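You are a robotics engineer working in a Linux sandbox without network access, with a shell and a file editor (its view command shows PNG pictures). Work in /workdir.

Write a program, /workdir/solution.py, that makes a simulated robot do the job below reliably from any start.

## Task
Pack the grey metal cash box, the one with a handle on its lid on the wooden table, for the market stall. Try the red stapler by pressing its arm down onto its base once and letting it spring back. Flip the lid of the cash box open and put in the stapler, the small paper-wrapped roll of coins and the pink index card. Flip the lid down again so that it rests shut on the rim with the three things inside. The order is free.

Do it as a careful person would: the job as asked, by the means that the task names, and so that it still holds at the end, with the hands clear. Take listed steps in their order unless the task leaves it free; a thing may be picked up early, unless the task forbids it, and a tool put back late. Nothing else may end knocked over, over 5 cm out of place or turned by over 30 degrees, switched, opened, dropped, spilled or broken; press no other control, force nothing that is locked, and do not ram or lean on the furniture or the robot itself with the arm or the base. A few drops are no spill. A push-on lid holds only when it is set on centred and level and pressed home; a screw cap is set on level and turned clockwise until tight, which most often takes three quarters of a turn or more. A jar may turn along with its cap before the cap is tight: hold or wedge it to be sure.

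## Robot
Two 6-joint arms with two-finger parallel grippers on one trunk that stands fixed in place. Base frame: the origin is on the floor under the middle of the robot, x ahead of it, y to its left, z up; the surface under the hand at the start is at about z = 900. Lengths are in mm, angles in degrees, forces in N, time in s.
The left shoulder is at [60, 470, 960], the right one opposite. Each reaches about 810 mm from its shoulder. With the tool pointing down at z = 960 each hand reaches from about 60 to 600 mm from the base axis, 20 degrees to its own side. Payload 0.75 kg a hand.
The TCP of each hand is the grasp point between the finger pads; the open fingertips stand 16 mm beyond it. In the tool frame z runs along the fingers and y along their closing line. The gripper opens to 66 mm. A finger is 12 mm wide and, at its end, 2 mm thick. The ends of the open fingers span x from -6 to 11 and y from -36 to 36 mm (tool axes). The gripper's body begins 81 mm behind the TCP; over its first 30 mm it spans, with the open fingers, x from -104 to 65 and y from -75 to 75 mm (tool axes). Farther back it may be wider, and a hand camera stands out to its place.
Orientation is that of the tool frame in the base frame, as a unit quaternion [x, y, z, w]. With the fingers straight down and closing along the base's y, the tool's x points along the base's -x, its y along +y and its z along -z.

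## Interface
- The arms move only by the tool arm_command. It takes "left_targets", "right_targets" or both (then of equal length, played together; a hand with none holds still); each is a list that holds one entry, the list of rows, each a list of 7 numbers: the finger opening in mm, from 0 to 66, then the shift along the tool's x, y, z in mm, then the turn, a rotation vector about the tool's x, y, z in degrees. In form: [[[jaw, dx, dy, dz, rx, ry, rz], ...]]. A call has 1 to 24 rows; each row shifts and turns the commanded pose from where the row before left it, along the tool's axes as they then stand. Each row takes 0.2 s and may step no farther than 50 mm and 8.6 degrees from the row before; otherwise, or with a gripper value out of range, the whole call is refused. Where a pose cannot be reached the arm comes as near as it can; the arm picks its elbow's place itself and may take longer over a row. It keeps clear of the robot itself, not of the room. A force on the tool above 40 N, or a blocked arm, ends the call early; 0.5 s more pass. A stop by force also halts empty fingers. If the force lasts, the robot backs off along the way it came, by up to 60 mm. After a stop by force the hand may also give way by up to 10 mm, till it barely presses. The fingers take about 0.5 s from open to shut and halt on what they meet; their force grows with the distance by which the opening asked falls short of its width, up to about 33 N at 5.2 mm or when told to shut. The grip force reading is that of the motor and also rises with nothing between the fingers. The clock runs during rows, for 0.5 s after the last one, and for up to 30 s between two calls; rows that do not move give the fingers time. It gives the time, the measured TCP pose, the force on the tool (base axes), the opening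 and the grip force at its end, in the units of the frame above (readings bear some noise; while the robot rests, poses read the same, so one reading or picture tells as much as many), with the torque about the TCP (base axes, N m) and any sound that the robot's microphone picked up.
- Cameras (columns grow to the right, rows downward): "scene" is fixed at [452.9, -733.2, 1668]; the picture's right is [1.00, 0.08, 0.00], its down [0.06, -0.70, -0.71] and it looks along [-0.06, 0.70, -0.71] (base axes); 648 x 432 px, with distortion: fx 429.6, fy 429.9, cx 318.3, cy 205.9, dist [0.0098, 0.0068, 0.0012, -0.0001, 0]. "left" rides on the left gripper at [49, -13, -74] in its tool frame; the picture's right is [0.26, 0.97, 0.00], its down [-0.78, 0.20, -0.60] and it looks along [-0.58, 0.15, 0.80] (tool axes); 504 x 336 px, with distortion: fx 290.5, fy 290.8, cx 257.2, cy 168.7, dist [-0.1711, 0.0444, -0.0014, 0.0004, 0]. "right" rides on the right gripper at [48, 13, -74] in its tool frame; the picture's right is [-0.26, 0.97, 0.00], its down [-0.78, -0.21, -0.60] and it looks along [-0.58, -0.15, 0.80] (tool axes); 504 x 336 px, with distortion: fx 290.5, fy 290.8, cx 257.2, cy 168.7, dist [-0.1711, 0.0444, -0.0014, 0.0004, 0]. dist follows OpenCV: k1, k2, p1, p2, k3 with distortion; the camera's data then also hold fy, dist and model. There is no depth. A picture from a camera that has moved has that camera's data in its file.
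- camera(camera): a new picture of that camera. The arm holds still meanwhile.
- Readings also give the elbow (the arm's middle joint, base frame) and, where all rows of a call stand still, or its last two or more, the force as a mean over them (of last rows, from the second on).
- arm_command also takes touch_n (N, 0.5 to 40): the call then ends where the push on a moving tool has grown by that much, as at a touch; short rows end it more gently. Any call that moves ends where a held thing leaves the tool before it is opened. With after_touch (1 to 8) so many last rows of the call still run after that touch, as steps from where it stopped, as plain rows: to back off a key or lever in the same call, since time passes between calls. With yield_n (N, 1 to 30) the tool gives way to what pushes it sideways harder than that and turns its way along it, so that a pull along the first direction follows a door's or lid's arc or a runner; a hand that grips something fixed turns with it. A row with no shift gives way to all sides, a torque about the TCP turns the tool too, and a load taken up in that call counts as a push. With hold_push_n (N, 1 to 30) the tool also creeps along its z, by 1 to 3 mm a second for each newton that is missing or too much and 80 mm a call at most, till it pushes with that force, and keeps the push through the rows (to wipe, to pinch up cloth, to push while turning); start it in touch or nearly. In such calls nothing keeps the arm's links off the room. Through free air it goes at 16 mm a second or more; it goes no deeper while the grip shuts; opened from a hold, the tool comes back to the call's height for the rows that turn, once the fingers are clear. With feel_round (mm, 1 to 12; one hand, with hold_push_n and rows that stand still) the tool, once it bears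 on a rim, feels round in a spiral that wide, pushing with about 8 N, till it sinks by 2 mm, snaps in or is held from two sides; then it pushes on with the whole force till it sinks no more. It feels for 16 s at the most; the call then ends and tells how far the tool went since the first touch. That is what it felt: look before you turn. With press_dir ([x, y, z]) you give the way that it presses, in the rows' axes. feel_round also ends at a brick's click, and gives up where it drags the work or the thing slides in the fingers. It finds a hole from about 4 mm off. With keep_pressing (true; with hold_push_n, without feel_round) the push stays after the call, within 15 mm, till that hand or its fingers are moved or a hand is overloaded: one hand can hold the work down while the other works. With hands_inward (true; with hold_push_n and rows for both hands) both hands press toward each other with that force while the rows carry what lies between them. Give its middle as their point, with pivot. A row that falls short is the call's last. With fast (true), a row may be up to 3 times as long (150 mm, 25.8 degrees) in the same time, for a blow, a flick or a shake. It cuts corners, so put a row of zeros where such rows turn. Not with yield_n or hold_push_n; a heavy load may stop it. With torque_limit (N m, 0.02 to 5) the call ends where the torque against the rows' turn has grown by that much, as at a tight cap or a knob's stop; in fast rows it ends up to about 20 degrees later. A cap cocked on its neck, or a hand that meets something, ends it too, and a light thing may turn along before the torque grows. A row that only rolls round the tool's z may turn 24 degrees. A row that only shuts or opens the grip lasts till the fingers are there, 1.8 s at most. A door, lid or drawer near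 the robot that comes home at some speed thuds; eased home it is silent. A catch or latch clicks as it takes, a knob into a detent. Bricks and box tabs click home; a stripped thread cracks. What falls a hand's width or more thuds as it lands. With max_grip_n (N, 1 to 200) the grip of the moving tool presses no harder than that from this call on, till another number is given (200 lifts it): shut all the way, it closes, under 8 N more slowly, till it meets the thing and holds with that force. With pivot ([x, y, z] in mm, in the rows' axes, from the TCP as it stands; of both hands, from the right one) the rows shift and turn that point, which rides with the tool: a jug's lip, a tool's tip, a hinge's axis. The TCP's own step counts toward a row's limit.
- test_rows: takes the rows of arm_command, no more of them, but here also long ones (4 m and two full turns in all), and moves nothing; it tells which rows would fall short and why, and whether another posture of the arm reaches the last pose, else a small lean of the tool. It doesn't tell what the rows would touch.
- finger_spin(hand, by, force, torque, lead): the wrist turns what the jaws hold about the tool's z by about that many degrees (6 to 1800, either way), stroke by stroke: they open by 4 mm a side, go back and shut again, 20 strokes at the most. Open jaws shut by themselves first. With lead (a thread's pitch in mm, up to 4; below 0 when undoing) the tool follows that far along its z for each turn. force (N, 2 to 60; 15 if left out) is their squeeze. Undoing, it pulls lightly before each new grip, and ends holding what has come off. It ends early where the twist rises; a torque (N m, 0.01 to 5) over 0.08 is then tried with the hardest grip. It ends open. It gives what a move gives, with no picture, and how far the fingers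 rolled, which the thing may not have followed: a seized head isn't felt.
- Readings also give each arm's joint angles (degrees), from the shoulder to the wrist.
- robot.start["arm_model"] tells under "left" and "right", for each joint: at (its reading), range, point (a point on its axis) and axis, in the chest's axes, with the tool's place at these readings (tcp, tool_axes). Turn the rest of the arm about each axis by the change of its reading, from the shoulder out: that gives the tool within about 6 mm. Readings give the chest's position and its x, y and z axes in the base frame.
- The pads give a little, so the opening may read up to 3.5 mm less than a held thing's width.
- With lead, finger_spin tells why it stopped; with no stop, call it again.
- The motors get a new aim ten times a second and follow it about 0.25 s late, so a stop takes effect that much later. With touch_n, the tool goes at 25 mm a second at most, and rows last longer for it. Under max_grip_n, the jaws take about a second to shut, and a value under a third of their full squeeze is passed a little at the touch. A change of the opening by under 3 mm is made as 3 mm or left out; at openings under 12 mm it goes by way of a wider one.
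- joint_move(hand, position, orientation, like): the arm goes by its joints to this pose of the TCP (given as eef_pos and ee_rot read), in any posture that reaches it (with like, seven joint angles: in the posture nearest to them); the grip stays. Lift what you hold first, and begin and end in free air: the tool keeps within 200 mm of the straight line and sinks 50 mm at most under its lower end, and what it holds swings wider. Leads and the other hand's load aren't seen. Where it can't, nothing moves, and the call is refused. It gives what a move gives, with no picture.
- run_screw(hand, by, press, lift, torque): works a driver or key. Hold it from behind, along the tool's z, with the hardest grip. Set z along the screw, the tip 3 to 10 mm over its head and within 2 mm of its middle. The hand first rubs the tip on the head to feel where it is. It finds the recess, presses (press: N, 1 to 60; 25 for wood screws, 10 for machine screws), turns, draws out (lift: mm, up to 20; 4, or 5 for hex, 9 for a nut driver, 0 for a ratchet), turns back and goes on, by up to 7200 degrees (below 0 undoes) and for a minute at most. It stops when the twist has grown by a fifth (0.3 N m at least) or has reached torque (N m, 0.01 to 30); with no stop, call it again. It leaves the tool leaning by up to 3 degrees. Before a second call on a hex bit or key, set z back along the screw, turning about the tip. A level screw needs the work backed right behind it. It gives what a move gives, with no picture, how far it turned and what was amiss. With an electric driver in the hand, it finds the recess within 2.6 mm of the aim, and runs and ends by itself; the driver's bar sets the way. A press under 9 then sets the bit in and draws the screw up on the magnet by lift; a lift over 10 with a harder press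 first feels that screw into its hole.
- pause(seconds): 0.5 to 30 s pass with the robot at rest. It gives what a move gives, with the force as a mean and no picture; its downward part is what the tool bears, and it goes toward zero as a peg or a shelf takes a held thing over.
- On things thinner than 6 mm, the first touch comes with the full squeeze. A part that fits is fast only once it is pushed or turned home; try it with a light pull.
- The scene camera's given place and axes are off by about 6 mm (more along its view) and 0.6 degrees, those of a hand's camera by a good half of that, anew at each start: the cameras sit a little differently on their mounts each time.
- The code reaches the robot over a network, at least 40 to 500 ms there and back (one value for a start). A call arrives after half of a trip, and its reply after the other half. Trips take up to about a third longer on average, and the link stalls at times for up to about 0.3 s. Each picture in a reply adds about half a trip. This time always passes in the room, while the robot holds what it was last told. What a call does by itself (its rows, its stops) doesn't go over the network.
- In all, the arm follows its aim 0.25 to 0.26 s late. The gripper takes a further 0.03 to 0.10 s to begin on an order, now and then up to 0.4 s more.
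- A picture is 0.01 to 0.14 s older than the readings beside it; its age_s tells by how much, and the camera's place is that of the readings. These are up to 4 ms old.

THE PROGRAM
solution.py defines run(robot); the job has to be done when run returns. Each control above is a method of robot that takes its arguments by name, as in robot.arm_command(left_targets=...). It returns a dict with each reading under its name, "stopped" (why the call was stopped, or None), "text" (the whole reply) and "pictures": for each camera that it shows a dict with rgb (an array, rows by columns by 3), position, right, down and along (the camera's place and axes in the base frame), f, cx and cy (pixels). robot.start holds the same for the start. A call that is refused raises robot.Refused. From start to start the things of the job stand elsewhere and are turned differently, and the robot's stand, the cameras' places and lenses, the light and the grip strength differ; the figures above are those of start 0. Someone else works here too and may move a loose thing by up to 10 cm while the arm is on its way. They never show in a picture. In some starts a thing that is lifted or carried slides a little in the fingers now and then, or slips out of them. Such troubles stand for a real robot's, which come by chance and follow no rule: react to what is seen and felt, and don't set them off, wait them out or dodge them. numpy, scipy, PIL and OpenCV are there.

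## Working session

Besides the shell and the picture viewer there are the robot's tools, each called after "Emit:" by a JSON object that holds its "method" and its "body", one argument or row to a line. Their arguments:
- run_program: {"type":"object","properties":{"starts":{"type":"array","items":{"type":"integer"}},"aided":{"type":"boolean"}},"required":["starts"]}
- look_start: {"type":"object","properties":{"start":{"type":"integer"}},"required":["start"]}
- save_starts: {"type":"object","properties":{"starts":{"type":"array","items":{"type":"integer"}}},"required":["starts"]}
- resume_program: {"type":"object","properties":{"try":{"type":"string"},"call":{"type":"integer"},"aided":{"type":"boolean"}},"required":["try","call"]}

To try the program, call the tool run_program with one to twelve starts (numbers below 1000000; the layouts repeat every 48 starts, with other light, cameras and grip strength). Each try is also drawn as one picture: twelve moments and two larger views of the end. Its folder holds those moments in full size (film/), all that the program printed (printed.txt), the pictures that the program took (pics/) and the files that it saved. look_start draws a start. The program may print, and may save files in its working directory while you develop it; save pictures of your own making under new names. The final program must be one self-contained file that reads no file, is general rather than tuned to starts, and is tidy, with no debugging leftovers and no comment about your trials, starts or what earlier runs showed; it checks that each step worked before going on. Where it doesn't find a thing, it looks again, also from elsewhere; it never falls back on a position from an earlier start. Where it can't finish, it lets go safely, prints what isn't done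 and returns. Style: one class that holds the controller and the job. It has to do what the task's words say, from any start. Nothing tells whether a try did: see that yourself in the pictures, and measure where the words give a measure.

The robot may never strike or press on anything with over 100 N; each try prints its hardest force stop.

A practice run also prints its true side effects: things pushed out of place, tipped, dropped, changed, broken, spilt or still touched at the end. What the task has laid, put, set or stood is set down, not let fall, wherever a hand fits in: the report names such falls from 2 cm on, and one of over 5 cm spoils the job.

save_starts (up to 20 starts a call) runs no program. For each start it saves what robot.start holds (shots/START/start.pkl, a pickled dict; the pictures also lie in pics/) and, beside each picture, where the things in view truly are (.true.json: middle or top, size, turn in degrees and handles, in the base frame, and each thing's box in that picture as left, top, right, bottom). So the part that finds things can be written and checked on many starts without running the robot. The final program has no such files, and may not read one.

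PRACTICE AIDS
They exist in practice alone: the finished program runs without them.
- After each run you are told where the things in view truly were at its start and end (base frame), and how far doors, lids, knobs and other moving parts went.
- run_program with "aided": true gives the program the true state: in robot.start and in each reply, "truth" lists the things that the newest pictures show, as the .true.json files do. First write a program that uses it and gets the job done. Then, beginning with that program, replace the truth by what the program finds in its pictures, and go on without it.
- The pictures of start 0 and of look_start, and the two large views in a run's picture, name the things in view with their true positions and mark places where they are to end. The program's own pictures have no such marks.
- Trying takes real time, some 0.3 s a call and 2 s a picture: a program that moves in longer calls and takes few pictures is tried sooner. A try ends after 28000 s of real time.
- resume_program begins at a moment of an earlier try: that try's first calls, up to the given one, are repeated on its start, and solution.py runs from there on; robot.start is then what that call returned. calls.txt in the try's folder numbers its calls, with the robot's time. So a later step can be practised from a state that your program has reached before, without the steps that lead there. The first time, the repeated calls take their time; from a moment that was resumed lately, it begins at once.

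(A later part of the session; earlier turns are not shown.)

```bash
cd /workdir; cat parts/h_look.py
```

```text
    # --------------------------------------------------------------- looking

    def picture(self, name):
        return self.make_view(name, self.robot.camera(camera=name)["pictures"][name])

    def in_sight(self, view, cameras, points):
        """Which points a camera would show, neither behind an arm nor behind the things."""
        seen = apply(inverse(cameras), points)
        pixels = self.pixels(view, seen).reshape(-1, len(points), 2)
        shown = (self.sample(view.hidden, pixels, 1) < 0.1).reshape(seen.shape[:-1])
        for name, pose, half in self.blocks(self.lid):
            outside = self.distances(points, pose, half) > 10
            if name == BOX or name == "lid" or name in self.things and outside.all():
                eyes = apply(inverse(pose), cameras[..., None, :3, 3])
                rays = apply(inverse(pose), points) - eyes + 1e-6
                hits = np.stack([(-np.array(half) - eyes) / rays, (half - eyes) / rays])
                enter, leave = hits.min(0).max(-1), hits.max(0).min(-1)
                shown &= (enter > leave) | (enter > 0.97) | (leave < 0)
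        return shown

    def share_in_sight(self, view, name):
        return self.in_sight(view, self.camera_pose(view), self.spots(name)).mean()

    def plan_look(self, arm, points, distance, near=None, azimuths=(-180, 180), tilts=(0, 45)):
        """Joints for a picture of points, from about a distance and if possible close to given joints."""
        near = self.true_joints(arm) if near is None else near
        middle, blocks = points.mean(0), self.blocks(self.lid)
        mount = arm.sight.mount @ motion(self.state[self.slots[arm.name, "mount"]])

        def cameras(azimuth, tilt, roll, away, nod):
            return shift(*middle) @ aimed(azimuth, tilt, roll) @ shift(z=-away) @ turn(X, nod)

        def recipe(*values):
            tools = cameras(*values) @ inverse(mount)
            missed = 1 - self.in_sight(arm.sight, cameras(*values), points).mean(-1)
            detour = np.square((self.joints_for(arm, tools) - near) / [40, 40, 40, 70, 70, 120]).sum(-1)
            return (self.slacks(arm, tools[:, None], OPEN, blocks),
                    8 * missed + 0.3 * detour + 3 * np.log(values[3] / distance) ** 2)

        bounds = [azimuths, tilts, (-270, 270), (0.7 * distance, 2.2 * distance), (-22, 8)]
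        plan = self.optimise(recipe, bounds, 300)
        plan.arm, plan.joints = arm, self.joints_for(arm, cameras(*plan.values) @ inverse(mount))
        return plan

    def look(self, *plans):
        """Carry out the best of some planned looks."""
        plan = self.best(plans, "there is no place to look from")
        self.take_turn(plan.arm)
        self.set_jaw(plan.arm, OPEN)
        self.travel(plan.arm, plan.joints)
        return self.picture(plan.arm.name)

    def observe(self, view, wanted=None):
        """Bring the estimate up to date with a picture. Tells whether the wanted thing shows in it."""
        for key, slots in self.slots.items():
            drift = 1.0 if key in self.things else 0.04 if key[1] == "offset" else 0
            self.covariance[slots, slots] += (3 * drift if key == wanted else drift) ** 2
        shown = wanted is not None and self.track(wanted, view, 0)
        for name in (*PACKED, BOX):
            if name != wanted and self.things[name].found and self.share_in_sight(view, name) > 0.3:
                self.track(name, view, 0.15)
        self.refine([view], self.thing_samples)
        return shown

    def values_at(self, view, points, colour):
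        """A colour map's values at rows of points, masked where they are hidden."""
        pixels = self.pixels(view, apply(inverse(self.camera_pose(view)), points))
        return np.ma.array(self.sample(view.maps[colour], pixels), mask=self.sample(view.hidden, pixels, 1) > 0.1)

    def lid_shows_shut(self, view):
        """A shut lid is plain grey, and its handle is the one line on it."""
        xs, ys = np.arange(-104.0, 105, 2), np.arange(-68.0, 69)
        points = apply(self.pose_of(BOX), np.stack(np.broadcast_arrays(xs, ys[:, None], LID_TOP + 3.5), -1))
        light = self.values_at(view, points, "light")
        lines = abs(light[6:-6] - (light[:-12] + light[12:]) / 2)
        handle, rest = lines[abs(ys[6:-6]) < 11][:, abs(xs) < 38].max(0), lines[:, abs(xs) > 60].max(0)
        if min(handle.count(), rest.count()) < 8:
            raise Setback("the top of the cash box is hidden")
        return np.ma.median(handle) > 1.5 * np.ma.median(rest) and self.values_at(view, points, "cool").mean() > 0.92

    def fit_with_lid(self, view, angle):
        """Suppose the lid at an angle, and tell how well the box then fits a picture."""
        self.lid = angle
        return self.match_grid(BOX, view, self.place_of(BOX), (129, 129), 3, np.linspace(-24, 24, 17))[1].max()

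    def inspect(self, arm=None):
        """Look at the box from above, and see whether its lid is open. Gives the picture."""
        inside = [(x, y, z) for x in np.linspace(-100, 100, 7) for y, z in ((-50, 25), (0, 25), (50, 25), (0, 85))]
        points = np.vstack([apply(self.pose_of(BOX), np.array(inside)), self.spots(BOX)])
        lid = self.lid
        try:
            for distance in (340, 420, 290):
                self.lid = LID_OPEN
                view = self.look(*(self.plan_look(each, points, distance, tilts=(0, 30))
                                   for each in ([arm] if arm else self.arms.values())))
                self.lid = max((0.0, LID_OPEN), key=partial(self.fit_with_lid, view))
                if (shown := self.observe(view, BOX)) and self.lid_shows_shut(view) == (self.lid == 0):
                    lid = self.lid
                    break
        finally:
            self.lid = lid
        if not shown:
            self.rediscover(BOX)
            raise Setback("the cash box was not where it had been")
        return view

    def find(self, arm, name, near=None):
        """Have a close look at a thing, and search for it if it is gone. Gives the picture."""
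        if self.things[name].found:
            for distance in (340, 420) if name == BOX else (190, 330):
                view = self.look(self.plan_look(arm, self.spots(name), distance, near))
                if self.observe(view, name):
                    return view
        self.rediscover(name)
        raise Setback(f"the {name} was not where it had been")

    def check_unmoved(self, name, planned):
        if abs(self.place_of(name) - planned).max() > 15:
            raise Setback(f"the {name} has been moved")

    def follow_box(self):
        """Notice by the scene camera if the box has been moved. From close up, a hand's camera shows too little of it."""
        place = self.place_of(BOX)
        places, scores = self.match_grid(BOX, self.picture("scene"), place, (120, 120), 3, np.linspace(-42, 42, 29))
        if scores.max() > scores[np.linalg.norm(places - place, axis=-1) < 20].max() + 0.08:
            self.believe(BOX, places[np.unravel_index(scores.argmax(), scores.shape)], 12)

    def check_in_place(self, arm, name):
        """See that a thing has stayed where it was, although the hand's camera may take in only a part of it."""
        planned, view = self.place_of(name), self.picture(arm.name)
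        shown = self.observe(view, name if name != BOX and self.share_in_sight(view, name) > 0.8 else None)
        if name == BOX:
            self.follow_box()
        self.check_unmoved(name, planned)
        if not shown and name != BOX:
            probes = np.array(self.things[name].probes)
            seen = self.in_sight(view, self.camera_pose(view), apply(self.pose_of(name), probes[:, :3]))
            most = seen @ np.maximum(0.8 * probes[:, 3], -0.2 * probes[:, 3]) / probes[:, 3].clip(0).sum()
            score = self.match_grid(name, view, self.place_of(name), (9, 9), 1.5, np.arange(-6, 7, 3))[1].max()
            if most > 0.2 and score < (self.things[name].plain - 0.13) * most:
                raise Setback(f"the {name} does not show where it was")

    def prepare(self, arm, name, poses):
        """Look at a thing, go to the first of the poses that a function gives, and look again. Gives the poses."""
        planned = self.place_of(name)
        self.find(arm, name, self.joints_for(arm, poses()[0]))
        self.check_unmoved(name, planned)
        self.travel(arm, self.joints_for(arm, poses()[0]))
        self.settle(arm)
        self.check_in_place(arm, name)
        return poses()

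    def scan(self):
        """Pictures of the whole front of the table, from somewhat different places each time."""
        for hand, middles in (("left", (310, 90)), ("right", (-420, -230, -40))):
            for middle in middles:
                points = np.array([(x, middle + y, TABLE + 20) for x in np.linspace(290, 690 - abs(middle) / 3, 6)
                                   for y in np.linspace(-170, 170, 6)])
                yield self.look(self.plan_look(self.arms[hand], points + self.random.normal(0, 10, 3), 380, tilts=(0, 35)))

    def locate(self, name, views):
        self.discover(name, views)
        for view in views if self.things[name].found else []:
            self.track(name, view)

    def rediscover(self, name):
        self.things[name].found = False
        views = []
        for view in self.scan():
            self.observe(view)
            views.append(view)
        views.append(self.picture("scene"))
        self.locate(name, views)
        if not self.things[name].found:
            raise Setback(f"the {name} is nowhere to be seen")
        if name == STAPLER:
            self.find_nose(views)

    def red_within(self, view):
        """By how many pixels the stapler's outline in a picture is more than half red."""
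        pose = inverse(self.camera_pose(view)) @ self.pose_of(STAPLER)
        outline, mask = self.outline_of(view, pose, self.things[STAPLER].parts[0], 2), np.zeros_like(view.hidden)
        if outline is not None:
            cv2.fillPoly(mask, [np.round(16 * outline[1]).astype(np.int32)], 1.0, shift=4)
        return (mask * (view.maps["red"] - 0.5) * (1 - view.hidden)).sum()

    def find_nose(self, views):
        """Fit the stapler to pictures both ways round, and keep the way that fills its outlines better."""
        state, covariance, states, fills = self.state, self.covariance, [], []
        for spin in (0, 180):
            self.state, self.covariance = state.copy(), covariance.copy()
            self.believe(STAPLER, self.place_of(STAPLER) + [0, 0, spin], 5)
            self.refine(views, self.thing_samples)
            states.append(self.state)
            fills.append([self.red_within(view) for view in views])
        gain = np.diff(fills, axis=0) / (np.abs(fills).sum(0) + 50)
        self.state, self.covariance = states[int(gain.sum() > 0)], covariance

    def edge_rises(self, view, xs, ys):
        """How plainly the table's wood begins at each x. From in front, the board's lower edge is what shows."""
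        eye = self.camera_pose(view)[:3, 3]
        xs = np.arange(xs[0] - 3, xs[-1] + 20.5)
        pixels = self.level_pixels(view, xs - BOARD * np.maximum(xs - eye[X], 0) / (eye[Z] - TABLE + BOARD), ys, TABLE)
        light, clear = self.sample(view.maps["light"], pixels), self.sample(view.hidden, pixels, 1) < 0.1
        colour = np.max([self.sample(view.maps[name], pixels) for name in ("pink", "red", "orange", "grey")], 0)
        wood = clear & (light > -0.3) & (light < 0.6) & (colour < 0.4)
        usable = [clear[i] & wood[i + 6:i + 24].all(0) for i in range(len(xs) - 23)]
        return np.array([max(np.percentile((light[i + 6] - light[i])[columns], 40), 0) if columns.sum() > 12 else 0
                         for i, columns in enumerate(usable)])

    def measure_edge(self, views, xs, ys):
        """Find the table's front edge within a range, where the pictures agree on it."""
        rises = sum(np.tanh(self.edge_rises(view, xs, ys)) for view in views)
        peak = np.convolve(rises, np.ones(7), "same").argmax()
        if rises[peak] < 0.1:
            raise Setback("the table's edge does not show")
        self.edge = np.average(xs, weights=rises ** 2 * (abs(xs - xs[peak]) < 7))

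    def measure_tray(self, views):
        """Find how far to the left of the box the bare table goes, up to the next machine's tray."""
        nearest = apply(self.pose_of(BOX), self.things[BOX].parts[0])[:, Y].max() + 25
        xs, ys = self.edge + np.arange(215.0, 330, 5), nearest + np.arange(0.0, 120, 2)
        bare = np.zeros(len(ys), bool)
        for view in views:
            pixels = self.level_pixels(view, xs, ys, TABLE)
            bare |= (self.sample(np.maximum(view.maps["cool"], view.hidden), pixels, 1) < 0.3).mean(0) > 0.7
        self.tray_side = ys[bare].max(initial=nearest)

    def front_vote(self, view):
        """Above 0 if the box's y points to its front: the seam has the lip in its middle there, and no hinges."""
        eye = (inverse(self.pose_of(BOX)) @ self.camera_pose(view))[:3, 3]
        side, elevation = np.sign(eye[Y]), bearing(eye[Z] - HINGE_Z, abs(eye[Y]) + HINGE_Y)
        strip = self.pose_of(BOX) @ turn(Z, 90 - 90 * side) @ shift(0, -HINGE_Y, HINGE_Z + 1) @ turn(X, elevation)
        xs, zs = np.arange(-106.0, 107, 2), np.arange(-7.0, 8)
        light = self.values_at(view, apply(strip, np.stack(np.broadcast_arrays(xs, 0, zs[:, None]), -1)), "light")
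        if elevation > 76 or light.count() < 0.75 * light.size:
            return 0.0
        light = light - light.mean(0)
        unlike = abs(light - np.ma.median(light, 1)[:, None]).mean(0)
        lip, hinges = np.ma.median(unlike[abs(xs) < 31]), np.ma.median(unlike[abs(abs(xs) - 69) < 17])
        return side * (lip - hinges) / (lip + hinges + 1e-6)

    def find_front(self, views):
        """Turn the box's frame so that its y points to the side with the lip."""
        for _ in range(4):
            votes = sum(map(self.front_vote, views))
            if abs(votes) > 0.9:
                self.state[self.slots[BOX][2]] += 180 * (votes < 0)
                return
            yaw = self.place_of(BOX)[2]
            wall = np.array([(x, 88, z) for x in np.linspace(-105, 105, 7) for z in (44, 64)])
            views = views + [self.look(*(
                self.plan_look(arm, apply(self.pose_of(BOX), wall * [1, side, 1]), 300, None,
                               (yaw - 90 * side - 35, yaw - 90 * side + 35), (35, 65))
                for arm in self.arms.values() for side in (1, -1)))]
            self.observe(views[-1], BOX)
        raise Setback("the front of the cash box cannot be told from its back")

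    def survey(self):
        """Find the things and the table's edge, and the errors of the arms and cameras along with them."""
        views = [self.picture("scene"), *self.scan()]
        for arm in self.arms.values():
            self.fit_fingers(arm, views)
        for name in (CARD, STAPLER, COINS, BOX):
            self.locate(name, views)
        self.refine(views, self.thing_samples)
        if self.things[STAPLER].found:
            self.find_nose(views)
        if self.things[CARD].found:
            self.left_end = self.place_of(CARD)[Y] + 70
        self.measure_edge(views, np.arange(230.0, 450), np.arange(-450, self.left_end - 20, 4.0))
        self.discover(STAMP, views, 1)
        self.discover(PRESS, views, 3)
        if self.things[STAMP].found:
            self.right_end = min(self.place_of(STAMP)[Y] - 105, -440)
        if not self.things[BOX].found:
            raise Setback("the cash box is nowhere to be seen")
        self.measure_tray(views)
        self.find_front(views)
        self.box_home = self.place_of(BOX)
```

```bash
cd /workdir; cat parts/i_things.py parts/j_card.py
```

```text
    # ------------------------------------------------------ stapler and coins

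    def press_poses(self, *leaning):
        """Tool poses well over the stapler's nose, just over it, and with its arm down."""
        return self.pose_of(STAPLER) @ shift([52, 52, 54], 0, [90, 62, 38]) @ downward(*columns(*leaning)) @ tips()

    def plan_press(self):
        blocks = self.blocks(self.lid, [STAPLER])

        def recipe(arm, pitch, roll, flip):
            slacks = self.slacks(arm, self.press_poses(pitch, roll, flip), 14, blocks)
            return slacks, (pitch / 30) ** 2 + (roll / 25) ** 2

        return self.plans(recipe, [(-28, 28), (-24, 24), (0, 1)])

    def try_stapler(self):
        """Press the stapler's arm down step by step, till it is low and goes no further, and let it spring back."""
        if not self.things[STAPLER].found:
            self.rediscover(STAPLER)
        plans = self.plan_press()
        if not plans:
            self.set_aside(STAPLER)
        plan = self.best(plans or self.plan_press(), "the stapler cannot be pressed")
        arm = plan.arm
        over, on, down = self.prepare(arm, STAPLER, partial(self.press_poses, *plan.values))
        self.set_jaw(arm, 14)
        self.glide(arm, on, 10)
        self.settle(arm)
        self.check_in_place(arm, STAPLER)
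        left, self.heard = np.inf, ""
        for depth in (8, 16, 22, 28, 34, 40, 46, 52, 58, 64):
            stopped = self.attempt(partial(self.glide, arm, shift(z=-depth) @ on, free=False))
            left, before = min(left, (self.tool(arm) - down)[Z, 3]), left
            self.pressed = "thud" in self.heard or -8 < left < 8 and (before - left < 0.8 or bool(stopped))
            if self.pressed or stopped or left < -8:
                break
        if self.pressed and not stopped:
            self.attempt(partial(self.glide, arm, shift(z=-depth - 3) @ on, free=False))
        self.glide(arm, over, 10, False)
        if not self.pressed:
            self.rediscover(STAPLER)
            raise Setback("the stapler's arm did not go down onto its base")

    @staticmethod
    def grasp(name, along, pitch, roll, flip):
        """The tool's pose in the frame of the stapler or the coin roll."""
        balance, height, depth = (-7, 42, 21) if name == STAPLER else (0, 12.5, 8 - abs(roll) / 6)
        return shift(balance + along, 0, height) @ downward(pitch, roll, flip) @ tips(-depth)

    @staticmethod
    def awkwardness(along, pitch, roll, _):
        return (along / 20) ** 2 + (pitch / 55) ** 2 + (roll / 35) ** 2

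    def handling_slacks(self, arm, name, pose, grasp, blocks, taking):
        """Slacks of taking a thing up from a pose, or of setting it down there."""
        tool = pose @ grasp
        poses = stacked(shift(z=LIFT) @ tool, shift(z=LIFT / 2) @ tool, tool, tool @ shift(z=-25),
                        tool @ shift(z=-BACK_OFF))
        jaw = GRIPS[name].taking if taking else GRIPS[name].leaving
        slacks = self.slacks(arm, poses, jaw, blocks, touch=dict.fromkeys(("table", "floor", CARD), 22))
        return slacks if taking else slacks + [self.thing_slack(name, stacked(pose, shift(z=LIFT) @ pose), blocks)]

    def in_box(self, x, y, yaw):
        return self.pose_of(BOX) @ shift(x, y, BOX_FLOOR) @ turn(Z, yaw)

    def later_blocks(self, name):
        """What a thing will be taken among, with the lid open. Opening it may push the box back a little."""
        blocks, recoil = self.blocks(LID_OPEN, [name]), shift(*-RECOIL * self.pose_of(BOX)[:3, Y])
        return blocks + [(block, recoil @ pose, half) for block, pose, half in blocks
                         if block in (BOX, "lid") and not self.lid]

    def plan_packing(self, name, take=True, reserved=()):
        """Plans to take the stapler or the coin roll and to put it into the open box, if possible off some balls."""
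        blocks, later = self.blocks(LID_OPEN, [name]), self.later_blocks(name)

        def recipe(arm, x, y, yaw, *values):
            spot, grasp = self.in_box(x, y, yaw), self.grasp(name, *values)
            slacks = self.handling_slacks(arm, name, spot, grasp, blocks, False)
            if take:
                slacks += self.handling_slacks(arm, name, self.pose_of(name), grasp, later, True)
            return slacks, self.awkwardness(*values) + np.maximum(8 - self.room_among(name, spot, reserved), 0) / 6

        return self.plans(recipe, [(-95, 95), (-55, 55), (-200, 200)] + GRIPS[name].bounds)

    def plan_taking(self, name):
        blocks = self.blocks(self.lid, [name])

        def recipe(arm, *values):
            return self.handling_slacks(arm, name, self.pose_of(name), self.grasp(name, *values), blocks, True), 0

        return self.plans(recipe, GRIPS[name].bounds)

    def room_among(self, name, pose, balls):
        """The least room between a thing at a pose and some balls."""
        middle, half = self.things[name].blocks[0]
        balls = np.vstack([np.zeros((0, 4)), *balls])
        balls = balls[balls[:, Z] - balls[:, 3] < TABLE + 2 * half[Z] + AMPLE]
        room = self.distances(apply(inverse(pose), balls[:, :3]), shift(*middle), half) - balls[:, 3]
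        return room.min(-1, initial=2 * AMPLE)

    def plan_staging(self, name, next_arm, next_bounds, next_blocks, avoid):
        """Plans to set a thing down elsewhere: clear of some balls, and where a given arm can take it later."""
        blocks, balls = self.blocks(self.lid, [name]), self.things[name].balls

        def recipe(arm, x, y, yaw, *values):
            spot, grasp = lying(x, y, yaw), self.grasp(name, *values[:4])
            next_grasp = turn(Z, 180 * np.round(values[4])) @ self.grasp(name, *values[5:])
            slacks = self.handling_slacks(arm, name, self.pose_of(name), grasp, blocks, True)
            slacks += self.handling_slacks(arm, name, spot, grasp, blocks, False)
            slacks += self.handling_slacks(next_arm, name, spot, next_grasp, next_blocks, True)
            centres = apply(spot, balls[:, :3])
            rooms = [centres[..., X] - self.edge + 5, self.left_end - 30 - centres[..., Y],
                     self.distances(centres, self.pose_of(BOX), (125, 84, 80))]
            slacks += [(room - balls[:, 3]).min(-1) / AMPLE for room in rooms]
            if self.things[CARD].found:
                room = self.distances(centres, self.pose_of(CARD), (63.5, 38, 60)) - balls[:, 3]
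                slacks.append(np.maximum(room.min(-1) / AMPLE, 0))
            return slacks + [self.room_among(name, spot, avoid) / AMPLE - 0.3], self.awkwardness(*values[:4])

        spots = [(self.edge + 25, self.edge + 300), (self.right_end, self.left_end), (-200, 200)]
        return self.plans(recipe, spots + GRIPS[name].bounds + [(0, 1)] + next_bounds)

    def take(self, arm, name, poses):
        """Take a thing up. A function gives the tool's poses: before it, close to it, at it and lifted."""
        _, close, there, lifted = self.prepare(arm, name, poses)
        self.set_jaw(arm, GRIPS[name].taking)
        self.glide(arm, close)
        self.settle(arm)
        self.check_in_place(arm, name)
        self.glide(arm, there, 8)
        self.grip(arm, name, GRIPS[name].widths)
        arm.load, arm.taken, self.things[name].found = name, there, False
        red = self.picture(arm.name).maps["red"] if name == STAPLER else None
        self.glide(arm, lifted, 12)
        if not self.holds(arm):
            raise Setback(f"the {name} has slipped from the fingers")
        if name == STAPLER and self.overlap(red, self.picture(arm.name).maps["red"]) < 0.65:
            raise Setback("the stapler has swung round in the fingers")

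    @staticmethod
    def overlap(first, second):
        return np.minimum(first, second).sum() / (np.maximum(first, second).sum() + 1)

    def holds(self, arm):
        return arm.width >= GRIPS[arm.load].widths[0]

    def put(self, arm, tool):
        """Carry the load to a pose of the tool, lower it till it rests and let go."""
        self.travel(arm, self.joints_for(arm, shift(z=LIFT) @ tool))
        self.settle(arm)
        self.check_in_place(arm, BOX)
        self.sink(arm, tool, 8)
        if (self.tool(arm) - tool)[Z, 3] > 12:
            raise Setback(f"the {arm.load} has met something on its way down")
        self.let_go(arm)
        self.glide(arm, self.tool(arm) @ shift(z=-BACK_OFF), 12, False)

    def let_go(self, arm):
        name, arm.load = arm.load, None
        self.believe(name, place_in(self.tool(arm) @ arm.grip), 12)
        self.set_jaw(arm, GRIPS[name].leaving)

    def move_thing(self, name, plan, spot):
        """Carry out a plan for the stapler or the coin roll. A function gives the pose for its first values."""
        arm, grasp = plan.arm, self.grasp(name, *plan.values[3:7])

        def poses():
            tool = self.pose_of(name) @ grasp
            return tool @ shift(z=-BACK_OFF), tool @ shift(z=-25), tool, shift(z=LIFT) @ tool

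        arm.grip = inverse(grasp)
        self.take(arm, name, poses)
        self.put(arm, spot(*plan.values[:3]) @ grasp)

    def set_aside(self, name, avoid=(), stand=None):
        """Move a thing out of some balls' way, to where it can be packed from; if need be, by way of both arms."""
        with self.supposing(self.place_of(BOX) if stand is None else stand):
            packings, later = self.plan_packing(name, take=False), self.later_blocks(name)
        packer = self.best(packings, f"the {name} cannot be put into the box").arm

        def direct():
            for packing in packings:
                bounds = [(value, value) for value in packing.values[3:]]
                for plan in self.plan_staging(name, packing.arm, bounds, later, avoid):
                    plan.cost += packing.cost
                    yield plan

        plans = list(direct())
        if self.least_cost(plans) > 5:
            relay = self.plan_staging(name, packer, GRIPS[name].bounds, self.blocks(self.lid, [name]), ())
            if self.least_cost(relay) < self.least_cost(plans) - 4:
                self.restage(name, relay)
                plans = list(direct())
        self.restage(name, plans)

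    def restage(self, name, plans):
        plan = self.best(plans, f"there is no other place for the {name}")
        self.move_thing(name, plan, lying)
        self.find(plan.arm, name)

    def loose(self):
        """The things that still lie on the table and may be set aside."""
        return [name for name in (STAPLER, COINS) if self.things[name].found]

    def easiest(self, planner, complaint):
        """A planner's best plan; where the loose things make that much harder, the best one without them."""
        plans = planner(())
        if self.least_cost(plans) > 2.5 and self.loose():
            free = planner(self.loose())
            plans = free if self.least_cost(free) < self.least_cost(plans) - 1.5 else plans
        return self.best(plans, complaint)

    def in_the_way(self, swept):
        return [name for name in self.loose() if self.room_among(name, self.pose_of(name), swept) < 0]

    def clear_way(self, planner, complaint):
        """A planner's easiest plan, with the things set aside that are in its way."""
        plan = self.easiest(planner, complaint)
        for name in self.in_the_way(plan.swept):
            self.set_aside(name, plan.swept)
        return plan

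    def pack_thing(self, name):
        last = self.plan_packing(STAPLER) if name == COINS and STAPLER in self.loose() else []
        reserved = self.best(last).swept if last else ()
        plans = self.plan_packing(name, reserved=reserved)
        if not plans and not self.plan_taking(name):
            self.shut_lid()
            raise Setback(f"the open lid was in the way of the {name}")
        if not plans:
            self.set_aside(name)
            plans = self.plan_packing(name, reserved=reserved)
        self.move_thing(name, self.best(plans, f"the {name} cannot be brought into the box"), self.in_box)

    # ------------------------------------------------------------------- card
    # The card is slid part way over the table's edge, pinched there by its faces, and laid
    # into the box with its far edge first.

    def drag_poses(self, inside, y, *leaning):
        """Poses of the tool and of the card, from over where it lies to a place some way inside the table's edge."""
        x, start, yaw = self.place_of(CARD)
        y, *leaning = columns(y, *leaning)
        shares, heights = np.r_[0, np.linspace(0, 1, 6), 1], np.r_[50, np.ones(6), 50]
        x, y = x + shares * (self.edge + inside - x), start + shares * (y - start)
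        return lying(x + 12, y, 0, heights) @ aimed(*leaning) @ tips(), lying(x, y, yaw)

    def pinch_poses(self, card, out, aside, azimuth, dip, flip, inward):
        """Tool poses on the way to the card and away with it, and the tool's pose in the held card's frame."""
        point = shift(self.edge - out, card[..., Y, 3] + aside, TABLE + 0.5)
        pinch = shift(z=10) @ point @ sidelong(azimuth, dip, flip) @ tips()
        poses = stacked(pinch @ shift(z=-BACK_OFF), pinch @ shift(z=-25), pinch, shift(inward, 0, LIFT + 20) @ pinch)
        return poses, inverse(card) @ point @ sidelong(azimuth, 0, flip) @ tips()

    def pinch_slacks(self, arm, card, values, blocks):
        poses, grasp = self.pinch_poses(card, *values)
        point = apply(grasp @ inverse(tips()), np.zeros((1, 3)))[..., 0, :]
        inset = np.minimum(63.5 - abs(point[..., X]), 38 - abs(point[..., Y]))
        fingers = self.hand_balls(GRIPS[CARD].taking)
        centres = apply(inverse(card) @ poses[..., 2, :, :], fingers[:, :3])
        room = (self.distances(centres, np.eye(4), (63.5, 38, 1)) - fingers[:, 3]).min(-1)
        lever = np.cross(grasp[..., :3, Z], point)[..., Z]
        slacks = self.slacks(arm, poses, GRIPS[CARD].taking, blocks) + [(inset - 8) / 7, room / 6]
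        return slacks, (lever / 50) ** 2 + (1 - values[-1] / 45) ** 2 / 2, grasp

    @staticmethod
    def laying_poses(grasp, spot, dip):
        """Poses of the card, on its far edge at a spot, and of the tool: over it, there and backed off."""
        azimuth = bearing(grasp[..., Y, Z], grasp[..., X, Z])
        far = 63.5 * abs(grasp[..., X, Z]) + 38 * abs(grasp[..., Y, Z])
        edge = turn(Z, azimuth) @ shift(far)
        card = spot @ edge @ turn(Y, dip) @ inverse(edge)
        tool = card @ grasp
        return card, stacked(shift(z=LIFT) @ tool, tool, tool @ shift(z=-BACK_OFF))

    def laying_slacks(self, arm, grasp, spot, dip, blocks):
        card, poses = self.laying_poses(grasp, spot, dip)
        room = self.thing_slack(CARD, stacked(spot, card, shift(z=LIFT) @ card), blocks) + 0.25
        return self.slacks(arm, poses, GRIPS[CARD].leaving, blocks) + [room, (45 - (card - spot)[..., Z, 3]) / 15]

    def card_recipe(self, card, blocks, arm, *values):
        slacks, dislike, grasp = self.pinch_slacks(arm, card, values[:6], blocks)
        return slacks + self.laying_slacks(arm, grasp, self.in_box(*values[6:9]), values[9], blocks), dislike

    def plan_pinch(self, without):
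        """Plans to pinch the card where it lies and to lay it into the box."""
        blocks = self.blocks(LID_OPEN, [CARD, *without])
        return self.plans(partial(self.card_recipe, self.pose_of(CARD), blocks), PINCH + LAYING)

    def plan_drag(self, without):
        """Plans to slide the card to a place from which one of the arms can pack it."""
        blocks, (_, start, yaw) = self.blocks(LID_OPEN, [CARD, *without]), self.place_of(CARD)

        def way_slack(y):
            return self.thing_slack(CARD, self.drag_poses(CARD_INSIDE, y, 0, 0, 0)[1][..., 2:, :, :], blocks)

        def onward(arm, y, *values):
            slacks, dislike = self.card_recipe(lying(self.edge + CARD_INSIDE, y, yaw), blocks, arm, *values)
            return slacks + [way_slack(y)], dislike + abs(y - start) / 300

        def recipe(arm, azimuth, tilt, roll):
            poses = self.drag_poses(CARD_INSIDE, pinch.values[0], azimuth, tilt, roll)[0]
            return self.slacks(arm, poses, 0, blocks, touch={"table": 30}), (tilt / 25) ** 2

        pinches = self.plans(onward, [(start - 330, min(start + 60, self.left_end - 70))] + PINCH + LAYING)
        pinch = min(pinches, key=lambda plan: plan.cost, default=None)
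        plans = self.plans(recipe, [(-180, 180), (0, 30), (-200, 200)]) if pinch else []
        for plan in plans:
            plan.values, plan.cost = np.r_[pinch.values[0], plan.values], plan.cost + pinch.cost
            plan.swept += pinch.swept
        return plans

    def drag_card(self, plan, inside):
        """Slide the card with the fingertips, then see how it lies to the table's edge."""
        arm = plan.arm
        poses = self.prepare(arm, CARD, lambda: self.drag_poses(inside, *plan.values)[0])
        self.set_jaw(arm, 0)
        if not self.sink(arm, poses[1], 20, 5):
            raise Setback("the fingers did not meet the card")
        start, card = self.tool(arm), self.pose_of(CARD)
        pressing = shift(z=(self.tool_at(arm, arm.goal) - poses[1])[Z, 3])
        try:
            self.glide(arm, pressing @ poses[-2], 8, False)
        finally:
            self.believe(CARD, place_in(shift(*(self.tool(arm) - start)[:2, 3]) @ card), 12)
        self.glide(arm, shift(z=50) @ self.tool(arm), free=False)
        view = self.find(arm, CARD)
        xs, ys = np.round(self.edge) + np.arange(-10, 11.0), np.arange(self.place_of(CARD)[Y] - 200, self.left_end, 2.0)
        self.attempt(partial(self.measure_edge, [view], xs, ys))

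    def pack_card(self):
        if self.place_of(CARD)[X] > self.edge + CARD_INSIDE + 8 or not self.plan_pinch(self.loose()):
            plan = self.clear_way(self.plan_drag, "the card cannot be slid to a good place")
            self.drag_card(plan, CARD_INSIDE + 22)
            self.drag_card(plan, CARD_INSIDE)
        plan = self.clear_way(self.plan_pinch, "the card cannot be taken from where it lies")
        arm, (_, grasp) = plan.arm, self.pinch_poses(self.pose_of(CARD), *plan.values[:6])
        arm.grip = inverse(grasp)
        self.take(arm, CARD, lambda: self.pinch_poses(self.pose_of(CARD), *plan.values[:6])[0])
        self.put(arm, self.laying_poses(grasp, self.in_box(*plan.values[6:9]), plan.values[9])[1][1])

    def plan_laying_back(self, arm):
        """The tool's pose that lays the held card on the table, well inside its edge."""
        grasp, blocks = inverse(arm.grip), self.blocks(self.lid)

        def recipe(x, y, yaw, dip):
            return self.laying_slacks(arm, grasp, lying(x, y, yaw), dip, blocks), abs(y - arm.taken[Y, 3]) / 200

        bounds = [(self.edge + 50, self.edge + 110), (self.right_end, self.left_end - 70), (-200, 200), (24, 45)]
        x, y, yaw, dip = self.best([self.optimise(recipe, bounds)], "there is no place for the card").values
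        return self.laying_poses(grasp, lying(x, y, yaw), dip)[1][1]
```

```bash
cd /workdir; cat parts/k_lid.py parts/l_job.py; cat exp/full.py; cat tools/build.py tools/tr.sh
```

```text
    # ------------------------------------------------------------ box and lid
    # The lid's catch may hold more than the box weighs, so the lid is flicked up by its lip,
    # against the box's inertia. A box whose lip is out of reach is turned for the time being.

    def clear_of_tray(self, x, y, yaw):
        """The pose of the box at a place, moved aside as far as turning it there takes."""
        extent = 125 * abs(np.sin(np.radians(yaw))) + 84 * abs(np.cos(np.radians(yaw)))
        return lying(x, np.minimum(y, self.tray_side - extent - CIRCLE - 3), yaw)

    def spin_toward(self, goal):
        """How far to turn the box on its way to a place. A slight turn is left out."""
        spin = wrapped(goal[2] - self.place_of(BOX)[2])
        return spin * (abs(spin) > 6)

    def turning_poses(self, goal, shares, ahead, aside):
        """Poses of the box as it turns toward a place. It does so close to the nearer end of its way."""
        start, spin = self.place_of(BOX), self.spin_toward(goal)
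        (x, y, _), (ahead, aside) = start if start[X] < goal[X] else goal, columns(ahead, aside)
        return (self.clear_of_tray if spin else lying)(x + ahead, y + aside, start[2] + shares * spin)

    @staticmethod
    def handle_poses(boxes, backs, along, pitch, roll, flip):
        """Tool poses at the handle, for poses of the box and distances of the fingertips from the lid."""
        along, pitch, roll, flip = columns(along, pitch, roll, flip)
        height = LID_TOP + 5 * abs(np.sin(np.radians(pitch)))
        return boxes @ shift(along, 0, height) @ downward(pitch, roll, flip) @ tips(np.array(backs))

    def plan_slide(self, goal, without):
        blocks, turned = self.blocks(0, [BOX, *without]), bool(self.spin_toward(goal))
        things = [block for block in blocks if block[0] in (STAPLER, COINS) or block[0] == STAMP and turned]

        def recipe(arm, along, pitch, roll, flip, ahead, aside):
            turning = self.turning_poses(goal, np.linspace(0, 1, 5), ahead, aside)
            boxes = stacked(*[self.pose_of(BOX)] * 2, *np.moveaxis(turning, 1, 0), *[lying(*goal)] * 2)
            poses = self.handle_poses(boxes, [30] + [0] * 7 + [30], along, pitch, roll, flip)
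            slacks = self.slacks(arm, poses, 26, blocks) + [self.thing_slack(BOX, turning, things, turned * (CIRCLE - 4)),
                                                            (turning[:, 0, X, 3] - self.edge - 75 * turned) / AMPLE]
            return slacks, np.square([along / 30, pitch / 80, roll / 14, ahead / 45, aside / 45]).sum(0)

        offsets = turned * np.array([(-70, max(self.edge + 120 - min(goal[X], self.place_of(BOX)[X]), 0)), (-40, 40)])
        return self.plans(recipe, [(-18, 18), (-62, 62), (-20, 20), (0, 1), *offsets])

    def slide_box(self, goal):
        """Bring the shut box to a place by its handle. The pinch can turn it only while it slides, so it circles."""
        plan = self.clear_way(partial(self.plan_slide, goal), "the cash box cannot be turned")
        arm = plan.arm
        poses = self.prepare(arm, BOX, lambda: self.handle_poses(self.pose_of(BOX), [28, 0], *plan.values[:4]))
        self.set_jaw(arm, 26)
        self.sink(arm, poses[1], 11, 3)
        self.grip(arm, "handle", (5, 12))
        grasp = inverse(self.pose_of(BOX)) @ self.tool(arm)
        spin = self.spin_toward(goal)
        count = int(abs(spin) / 1.4) + 1
        rows = np.arange(count + 9)
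        radius = CIRCLE * np.clip(np.minimum(rows, rows[-1] - rows) / 3, 0, 1)
        angle = np.radians(60 * rows) * np.sign(spin)
        circles = shift(radius * np.cos(angle), radius * np.sin(angle), 3)
        way = circles @ self.turning_poses(goal, np.minimum(rows / count, 1), *plan.values[4:]) @ grasp
        end = shift(z=3) @ lying(goal[X], goal[Y], self.place_of(BOX)[2] + spin) @ grasp
        try:
            if spin:
                self.glide(arm, way[0], 10, False)
                self.drive(arm, self.joints_for(arm, way), False)
            self.glide(arm, end, 10, False)
            self.glide(arm, shift(*(end - self.tool(arm))[:2, 3]) @ end, free=False)
        finally:
            self.believe(BOX, place_in(self.tool(arm) @ inverse(grasp)), 12)
        self.set_jaw(arm, 26)
        self.back_off(arm)
        self.find(arm, BOX)

    @staticmethod
    def rim_poses(box, marks, along, azimuth, dip, high_azimuth, high_dip, flip):
        """Tool poses with the lower fingertip at marks: a lid angle, a radius and a height over the lid's rim."""
        along, azimuth, dip, high_azimuth, high_dip, flip = columns(along, azimuth, dip, high_azimuth, high_dip, flip)
        angle, radius, height = np.transpose(marks)
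        share = np.clip((angle - 10) / 60, 0, 1)
        point = hinged(angle) @ shift(along, HINGE_Y + radius, HINGE_Z + height) @ turn(X, -angle)
        leaning = sidelong(azimuth + share * (high_azimuth - azimuth) - 90, dip + share * (high_dip - dip), flip)
        return box @ point @ leaning @ tips(0, (2 * np.round(flip) - 1) * OPEN / 2)

    def lid_slacks(self, arm, box, poses, angles, without):
        """Slacks of tool poses at the box, with its lid at as many angles. The fingers may touch both."""
        slacks = self.slacks(arm, poses, OPEN, self.blocks(0, [BOX, *without]), touch={"table": 40, "tray": 12})
        balls = self.hand_balls(OPEN)
        balls = balls[TIP - balls[:, Z] > 60]
        for part, middle, half in ((box, 27, (125, 84, 27)), (box @ hinged(angles), 67, (125, 87, 15))):
            room = self.distances(apply(inverse(part) @ poses, balls[:, :3]), shift(z=middle), half) - balls[:, 3]
            slacks.append((room.min((-2, -1)) - 3) / 10)
        return slacks

    def flick_poses(self, box, azimuth, *values):
        poses = self.rim_poses(box, FLICK_MARKS, np.where(azimuth < 0, 21, -21), azimuth, *values)
        return np.concatenate([poses, poses[..., -1:, :, :] @ shift(z=-BACK_OFF)], -3)

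    def flick_recipe(self, box, without, arm, azimuth, dip, high_azimuth, *values):
        angles = np.r_[np.array(FLICK_MARKS)[:, 0].clip(0, 90), LID_OPEN]
        poses = self.flick_poses(box, azimuth, dip, high_azimuth, *values)
        dislike = (azimuth / 35) ** 2 + ((dip - 15) / 20) ** 2 + (high_azimuth / 90) ** 2
        return self.lid_slacks(arm, box, poses, angles, without), dislike

    def plan_flick(self, without):
        return self.plans(partial(self.flick_recipe, self.pose_of(BOX), without), FLICK)

    def plan_stand(self, leeway):
        """Plans for a place of the box, within some leeway, where an arm can both open and shut it."""
        place, loose = self.place_of(BOX), self.loose()
        blocks = [block for block in self.blocks(0) if block[0] in (STAMP, PRESS)]

        def recipe(arm, x, y, yaw, *values):
            box = (self.clear_of_tray if leeway else lying)(x, y, yaw)[:, None]
            opening, dislike = self.flick_recipe(box, loose, arm, *values[:5])
            shutting, more = self.pull_recipe(box @ shift(y=-RECOIL / 2), loose, arm, *values[5:])
            inside = apply(box[:, 0], self.things[BOX].parts[0])[..., X].min(-1) - self.edge
            turning = self.clear_of_tray(x[:, None], y[:, None], np.linspace(place[2], yaw, 4).T)
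            room = [self.thing_slack(BOX, turning, blocks, CIRCLE), inside / AMPLE] if leeway else []
            change = np.square((np.c_[x, y, yaw] - place) / [110, 90, 70]).sum(1)
            return opening + shutting + room, dislike + more + change

        bounds = place[:, None] + leeway * np.array([(-150, 30), (-80, 60), (-85, 85)])
        return self.plans(recipe, bounds.tolist() + FLICK + PULL)

    def make_room(self):
        """Move what would be in the way or out of reach later, and the box if its lid cannot well be worked."""
        stand, swept, cost = self.place_of(BOX), [], self.least_cost(self.plan_stand(0))
        plans = self.plan_stand(1) if cost > 2.8 else []
        if moving := self.least_cost(plans) < cost - 2:
            stand = place_in(self.clear_of_tray(*self.best(plans).values[:3]))
            swept += self.easiest(partial(self.plan_slide, stand), "the cash box cannot be turned").swept
        with self.supposing(stand):
            swept += self.easiest(self.plan_flick, "the lid is out of reach").swept
            unfit = [name for name in self.loose() if name in self.in_the_way(swept) or not self.plan_packing(name)]
        for name in unfit:
            self.set_aside(name, swept, stand)
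        if moving:
            self.slide_box(stand)

    def seam_shows(self, view):
        """Whether the line under the shut lid runs where it should, as far as a picture takes it in."""
        _, colour, _, pixels, normals = self.seam_samples(view, inverse(self.camera_pose(view)) @ self.pose_of(BOX))
        return len(pixels) < 4 or self.find_edges(view, BOX, colour, pixels, normals, np.full(len(pixels), 14.0))[1].mean() > 0.3

    def flick(self, arm, rest):
        """One quick stroke up and back to a resting pose. Its first row takes up the shoulder's friction."""
        axes = self.pose_of(BOX)[:3, :3]
        offset = axes.T @ (rest - self.tool_at(arm, arm.goal))[:3, 3]
        marks = [(0, 0, 15), (0, -4, 15 + self.stroke), offset, offset]
        self.send(arm, [shift(*axes @ mark) @ arm.command for mark in marks], fast=True)
        arm.goal = self.true_joints(arm)
        if np.linalg.norm((arm.command - arm.measured)[:3, 3]) > 45:
            self.anchor(arm)
        self.believe(BOX, place_in(self.pose_of(BOX) @ shift(y=-6)), 4)

    def open_lid(self):
        self.make_room()
        plan = self.clear_way(self.plan_flick, "the lid is out of reach")
        arm = plan.arm

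        def poses():
            return self.flick_poses(self.pose_of(BOX), *plan.values)

        self.prepare(arm, BOX, poses)
        self.glide(arm, poses()[1])
        self.settle(arm)
        self.glide(arm, poses()[2], 4, False)
        if not self.seam_shows(self.picture(arm.name)):
            raise Setback("the lid's lip is not where it was")
        self.heard = ""
        self.flick(arm, poses()[4])
        if "click" not in self.heard:
            self.lid = LID_OPEN
            self.glide(arm, poses()[5:-1], 14, False)
            self.glide(arm, poses()[-1], free=False)
            self.inspect(arm)
        if not self.lid:
            self.stroke = np.clip(self.stroke + (-18 if "click" in self.heard else 30), 70, 149)
            raise Setback("the lid fell shut again" if "click" in self.heard else "the lid did not come up")

    def pull_poses(self, box, along, azimuth, dip, top_azimuth, top_dip, flip):
        """Tool poses that pinch the open lid's front wall, pull it over and lower it on the lower finger."""
        angles = PULL_ANGLES
        wide, azimuths, dips, flips = columns(along, top_azimuth, top_dip, flip)
        point = hinged(angles) @ shift(wide, HINGE_Y + 172, HINGE_Z + 14) @ turn(X, 0.65 * (angles - LID_OPEN) - angles)
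        pulls = box @ point @ sidelong(azimuths - 90, dips, flips) @ tips(np.array([BACK_OFF, 0, 0, 0]))
        lowering = self.rim_poses(box, LOWERING_MARKS, along, azimuth, dip, top_azimuth, 12, flip)
        return np.concatenate([pulls, lowering], -3)

    def pull_recipe(self, box, without, arm, along, azimuth, dip, top_azimuth, top_dip, flip):
        angles = np.r_[PULL_ANGLES, np.array(LOWERING_MARKS)[:, 0]]
        poses = self.pull_poses(box, along, azimuth, dip, top_azimuth, top_dip, flip)
        dislike = np.square([azimuth / 70, top_azimuth / 60, (top_dip - 15) / 40, (along + azimuth / 3) / 50]).sum(0)
        return self.lid_slacks(arm, box, poses, angles, without), dislike

    def shut_lid(self):
        plans = self.plans(partial(self.pull_recipe, self.pose_of(BOX), ()), PULL)
        plan = self.best(plans, "the open lid is out of reach")
        arm = plan.arm
        poses = self.prepare(arm, BOX, lambda: self.pull_poses(self.pose_of(BOX), *plan.values))
        self.set_jaw(arm, 44)
        self.glide(arm, poses[1] @ shift(z=-25))
        self.settle(arm)
        self.glide(arm, poses[1], 8)
        self.grip(arm, "lid", (2, 20))
        self.lid, self.heard = 0.0, ""
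        self.glide(arm, poses[2:4], 12, False)
        arm.jaw = OPEN
        self.glide(arm, poses[4], 5, False)
        self.glide(arm, poses[5:-3], 14)
        self.glide(arm, poses[-3], 6)
        self.glide(arm, poses[-2], 7, False)
        self.glide(arm, poses[-1], free=False)
        self.latched = "click" in self.heard
        self.inspect(arm)
        if self.lid:
            raise Setback("the lid is still open")

    def press_home(self):
        """Press the lid down where its catch was not heard to take."""
        def poses(x, *leaning):
            return self.pose_of(BOX) @ shift(*columns(x), 50, [LID_TOP + 30, LID_TOP]) @ aimed(*columns(*leaning)) @ tips()

        def recipe(arm, x, azimuth, tilt, roll):
            return self.slacks(arm, poses(x, azimuth, tilt, roll), 0, self.blocks(0), touch={"lid": 30}), (tilt / 45) ** 2

        plan = self.best(self.plans(recipe, [(-90, 90), (-180, 180), (0, 55), (-200, 200)]), "the lid is out of reach")
        over, on = self.prepare(plan.arm, BOX, partial(poses, *plan.values))
        self.set_jaw(plan.arm, 0)
        self.sink(plan.arm, on, 26, 14)
        self.latched = (self.tool(plan.arm) - on)[Z, 3] < 6
        self.glide(plan.arm, over, free=False)
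        if not self.latched:
            raise Setback("the lid does not rest on the rim")

    def box_is_home(self):
        x, y, yaw = self.place_of(BOX) - self.box_home
        return np.hypot(x, y) < 30 and abs(wrapped(yaw)) < 16

    # -------------------------------------------------------------------- job

    def steps_left(self):
        """What is still to do, in order: a description and the method that does it."""
        steps = [] if self.pressed else [("try the stapler", self.try_stapler)]
        if not self.lid and len(self.packed) < len(PACKED):
            steps.append(("open the lid", self.open_lid))
        steps += [(f"put the {name} in", partial(self.pack, name)) for name in PACKED if name not in self.packed]
        if self.lid:
            steps.append(("shut the lid", self.shut_lid))
        elif not self.latched:
            steps.append(("press the lid home", self.press_home))
        if not self.box_is_home():
            steps.append(("put the cash box back in its place", partial(self.slide_box, self.box_home)))
        return steps

    def pack(self, name):
        if not self.lid:
            raise Setback("the lid is shut")
        if not self.things[name].found:
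            self.rediscover(name)
        if not self.lies_in_box(name):
            self.pack_card() if name == CARD else self.pack_thing(name)
        if not self.observe(self.inspect(), name):
            self.rediscover(name)
        if not self.lies_in_box(name):
            raise Setback(f"the {name} does not lie in the box")
        self.packed[name] = shift(z=BOX_FLOOR) @ inverse(self.pose_of(BOX)) @ self.pose_of(name)
        self.things[name].found = False

    def lies_in_box(self, name):
        middle = (inverse(self.pose_of(BOX)) @ self.pose_of(name))[:2, 3]
        return (abs(middle) < [112, 71]).all()

    def put_back(self, arm):
        self.put(arm, self.plan_laying_back(arm) if arm.load == CARD else arm.taken)

    def lower_load(self, arm):
        tool = self.tool(arm)
        self.sink(arm, shift(z=(arm.taken - tool)[Z, 3]) @ tool, 8)

    def recover(self):
        """Get the hands empty and clear after a setback, and see how the box stands."""
        for arm in self.arms.values():
            arm.bias[:] = 0
            for unload in (self.put_back, self.lower_load):
                if arm.load and self.holds(arm):
                    self.attempt(partial(unload, arm))
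            if arm.load:
                self.let_go(arm)
            if abs(arm.read - arm.home).max() > 8:
                self.set_jaw(arm, max(arm.jaw, min(arm.width + 16, OPEN)))
                self.back_off(arm)
        if self.things[BOX].found and self.edge:
            self.inspect()

    def attempt(self, action):
        """Tells what went wrong with an action, if anything."""
        try:
            action()
        except (Setback, self.robot.Refused) as setback:
            return str(setback)
        return None

    def park(self):
        for arm in self.arms.values():
            self.travel(arm, arm.home)

    def work(self):
        for arm in self.arms.values():
            self.anchor(arm)
        if all(self.attempt(self.survey) for _ in range(3)):
            self.attempt(self.park)
            print("Nothing is done: the cash box or the table's edge was not found.")
            return
        tries = Counter()
        while steps := [step for step in self.steps_left() if tries[step[0]] < MOST_TRIES]:
            description, action = steps[0]
            tries[description] += 1
            if reason := self.attempt(action):
                print(f"Could not yet {description}: {reason}.")
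                self.attempt(self.recover)
        if self.attempt(self.park):
            self.attempt(self.recover)
        for description, _ in self.steps_left():
            print(f"Not done: {description}.")


def run(robot):
    CashBoxPacker(robot).work()
def run(robot):
    def job(robot):
        t=time.process_time(); p=CashBoxPacker(robot); trace(p,robot); p.work()
        print('calls',len(robot.log),'t',int(robot.last['time']),'cpu',int(time.process_time()-t))
    dev(robot,job,4200)
import sys,glob
main=''.join(open(f).read() for f in sorted(glob.glob('/workdir/parts/*.py')))
if len(sys.argv)>1: main+='\n'+open('/workdir/tools/devlog.py').read()+''.join(open(f).read() for f in sys.argv[1:])
open('/workdir/solution.py','w').write(main); compile(main,'s','exec'); print(main.count('\n'),'lines')
#!/bin/sh
# tr.sh run from to : compact trace between call numbers
awk -v a=$2 -v b=$3 '$1>=a && $1<=b' /workdir/runs/$1/trace.txt | grep -v -E "^[0-9]+ (set_jaw|travel) .*w [0-9.]+ +$" | sed -e 's/  */ /g' | cut -c1-${4:-170}
```

```bash
cd /workdir/tools; ls ../runs | tail -14; sh tr.sh 042_82 176 200 220; echo; sh tr.sh 042_88 122 140 220; echo; sh tr.sh 042_93 176 192 220
```

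```text
041_start79
041_start80
042_start552
042_start81
042_start82
042_start83
042_start85
042_start86
042_start88
042_start89
042_start90
042_start93
042_start94
042_start95

awk: fatal: cannot open file `/workdir/runs/042_82/trace.txt' for reading: No such file or directory
awk: fatal: cannot open file `/workdir/runs/042_88/trace.txt' for reading: No such file or directory
awk: fatal: cannot open file `/workdir/runs/042_93/trace.txt' for reading: No such file or directory
```

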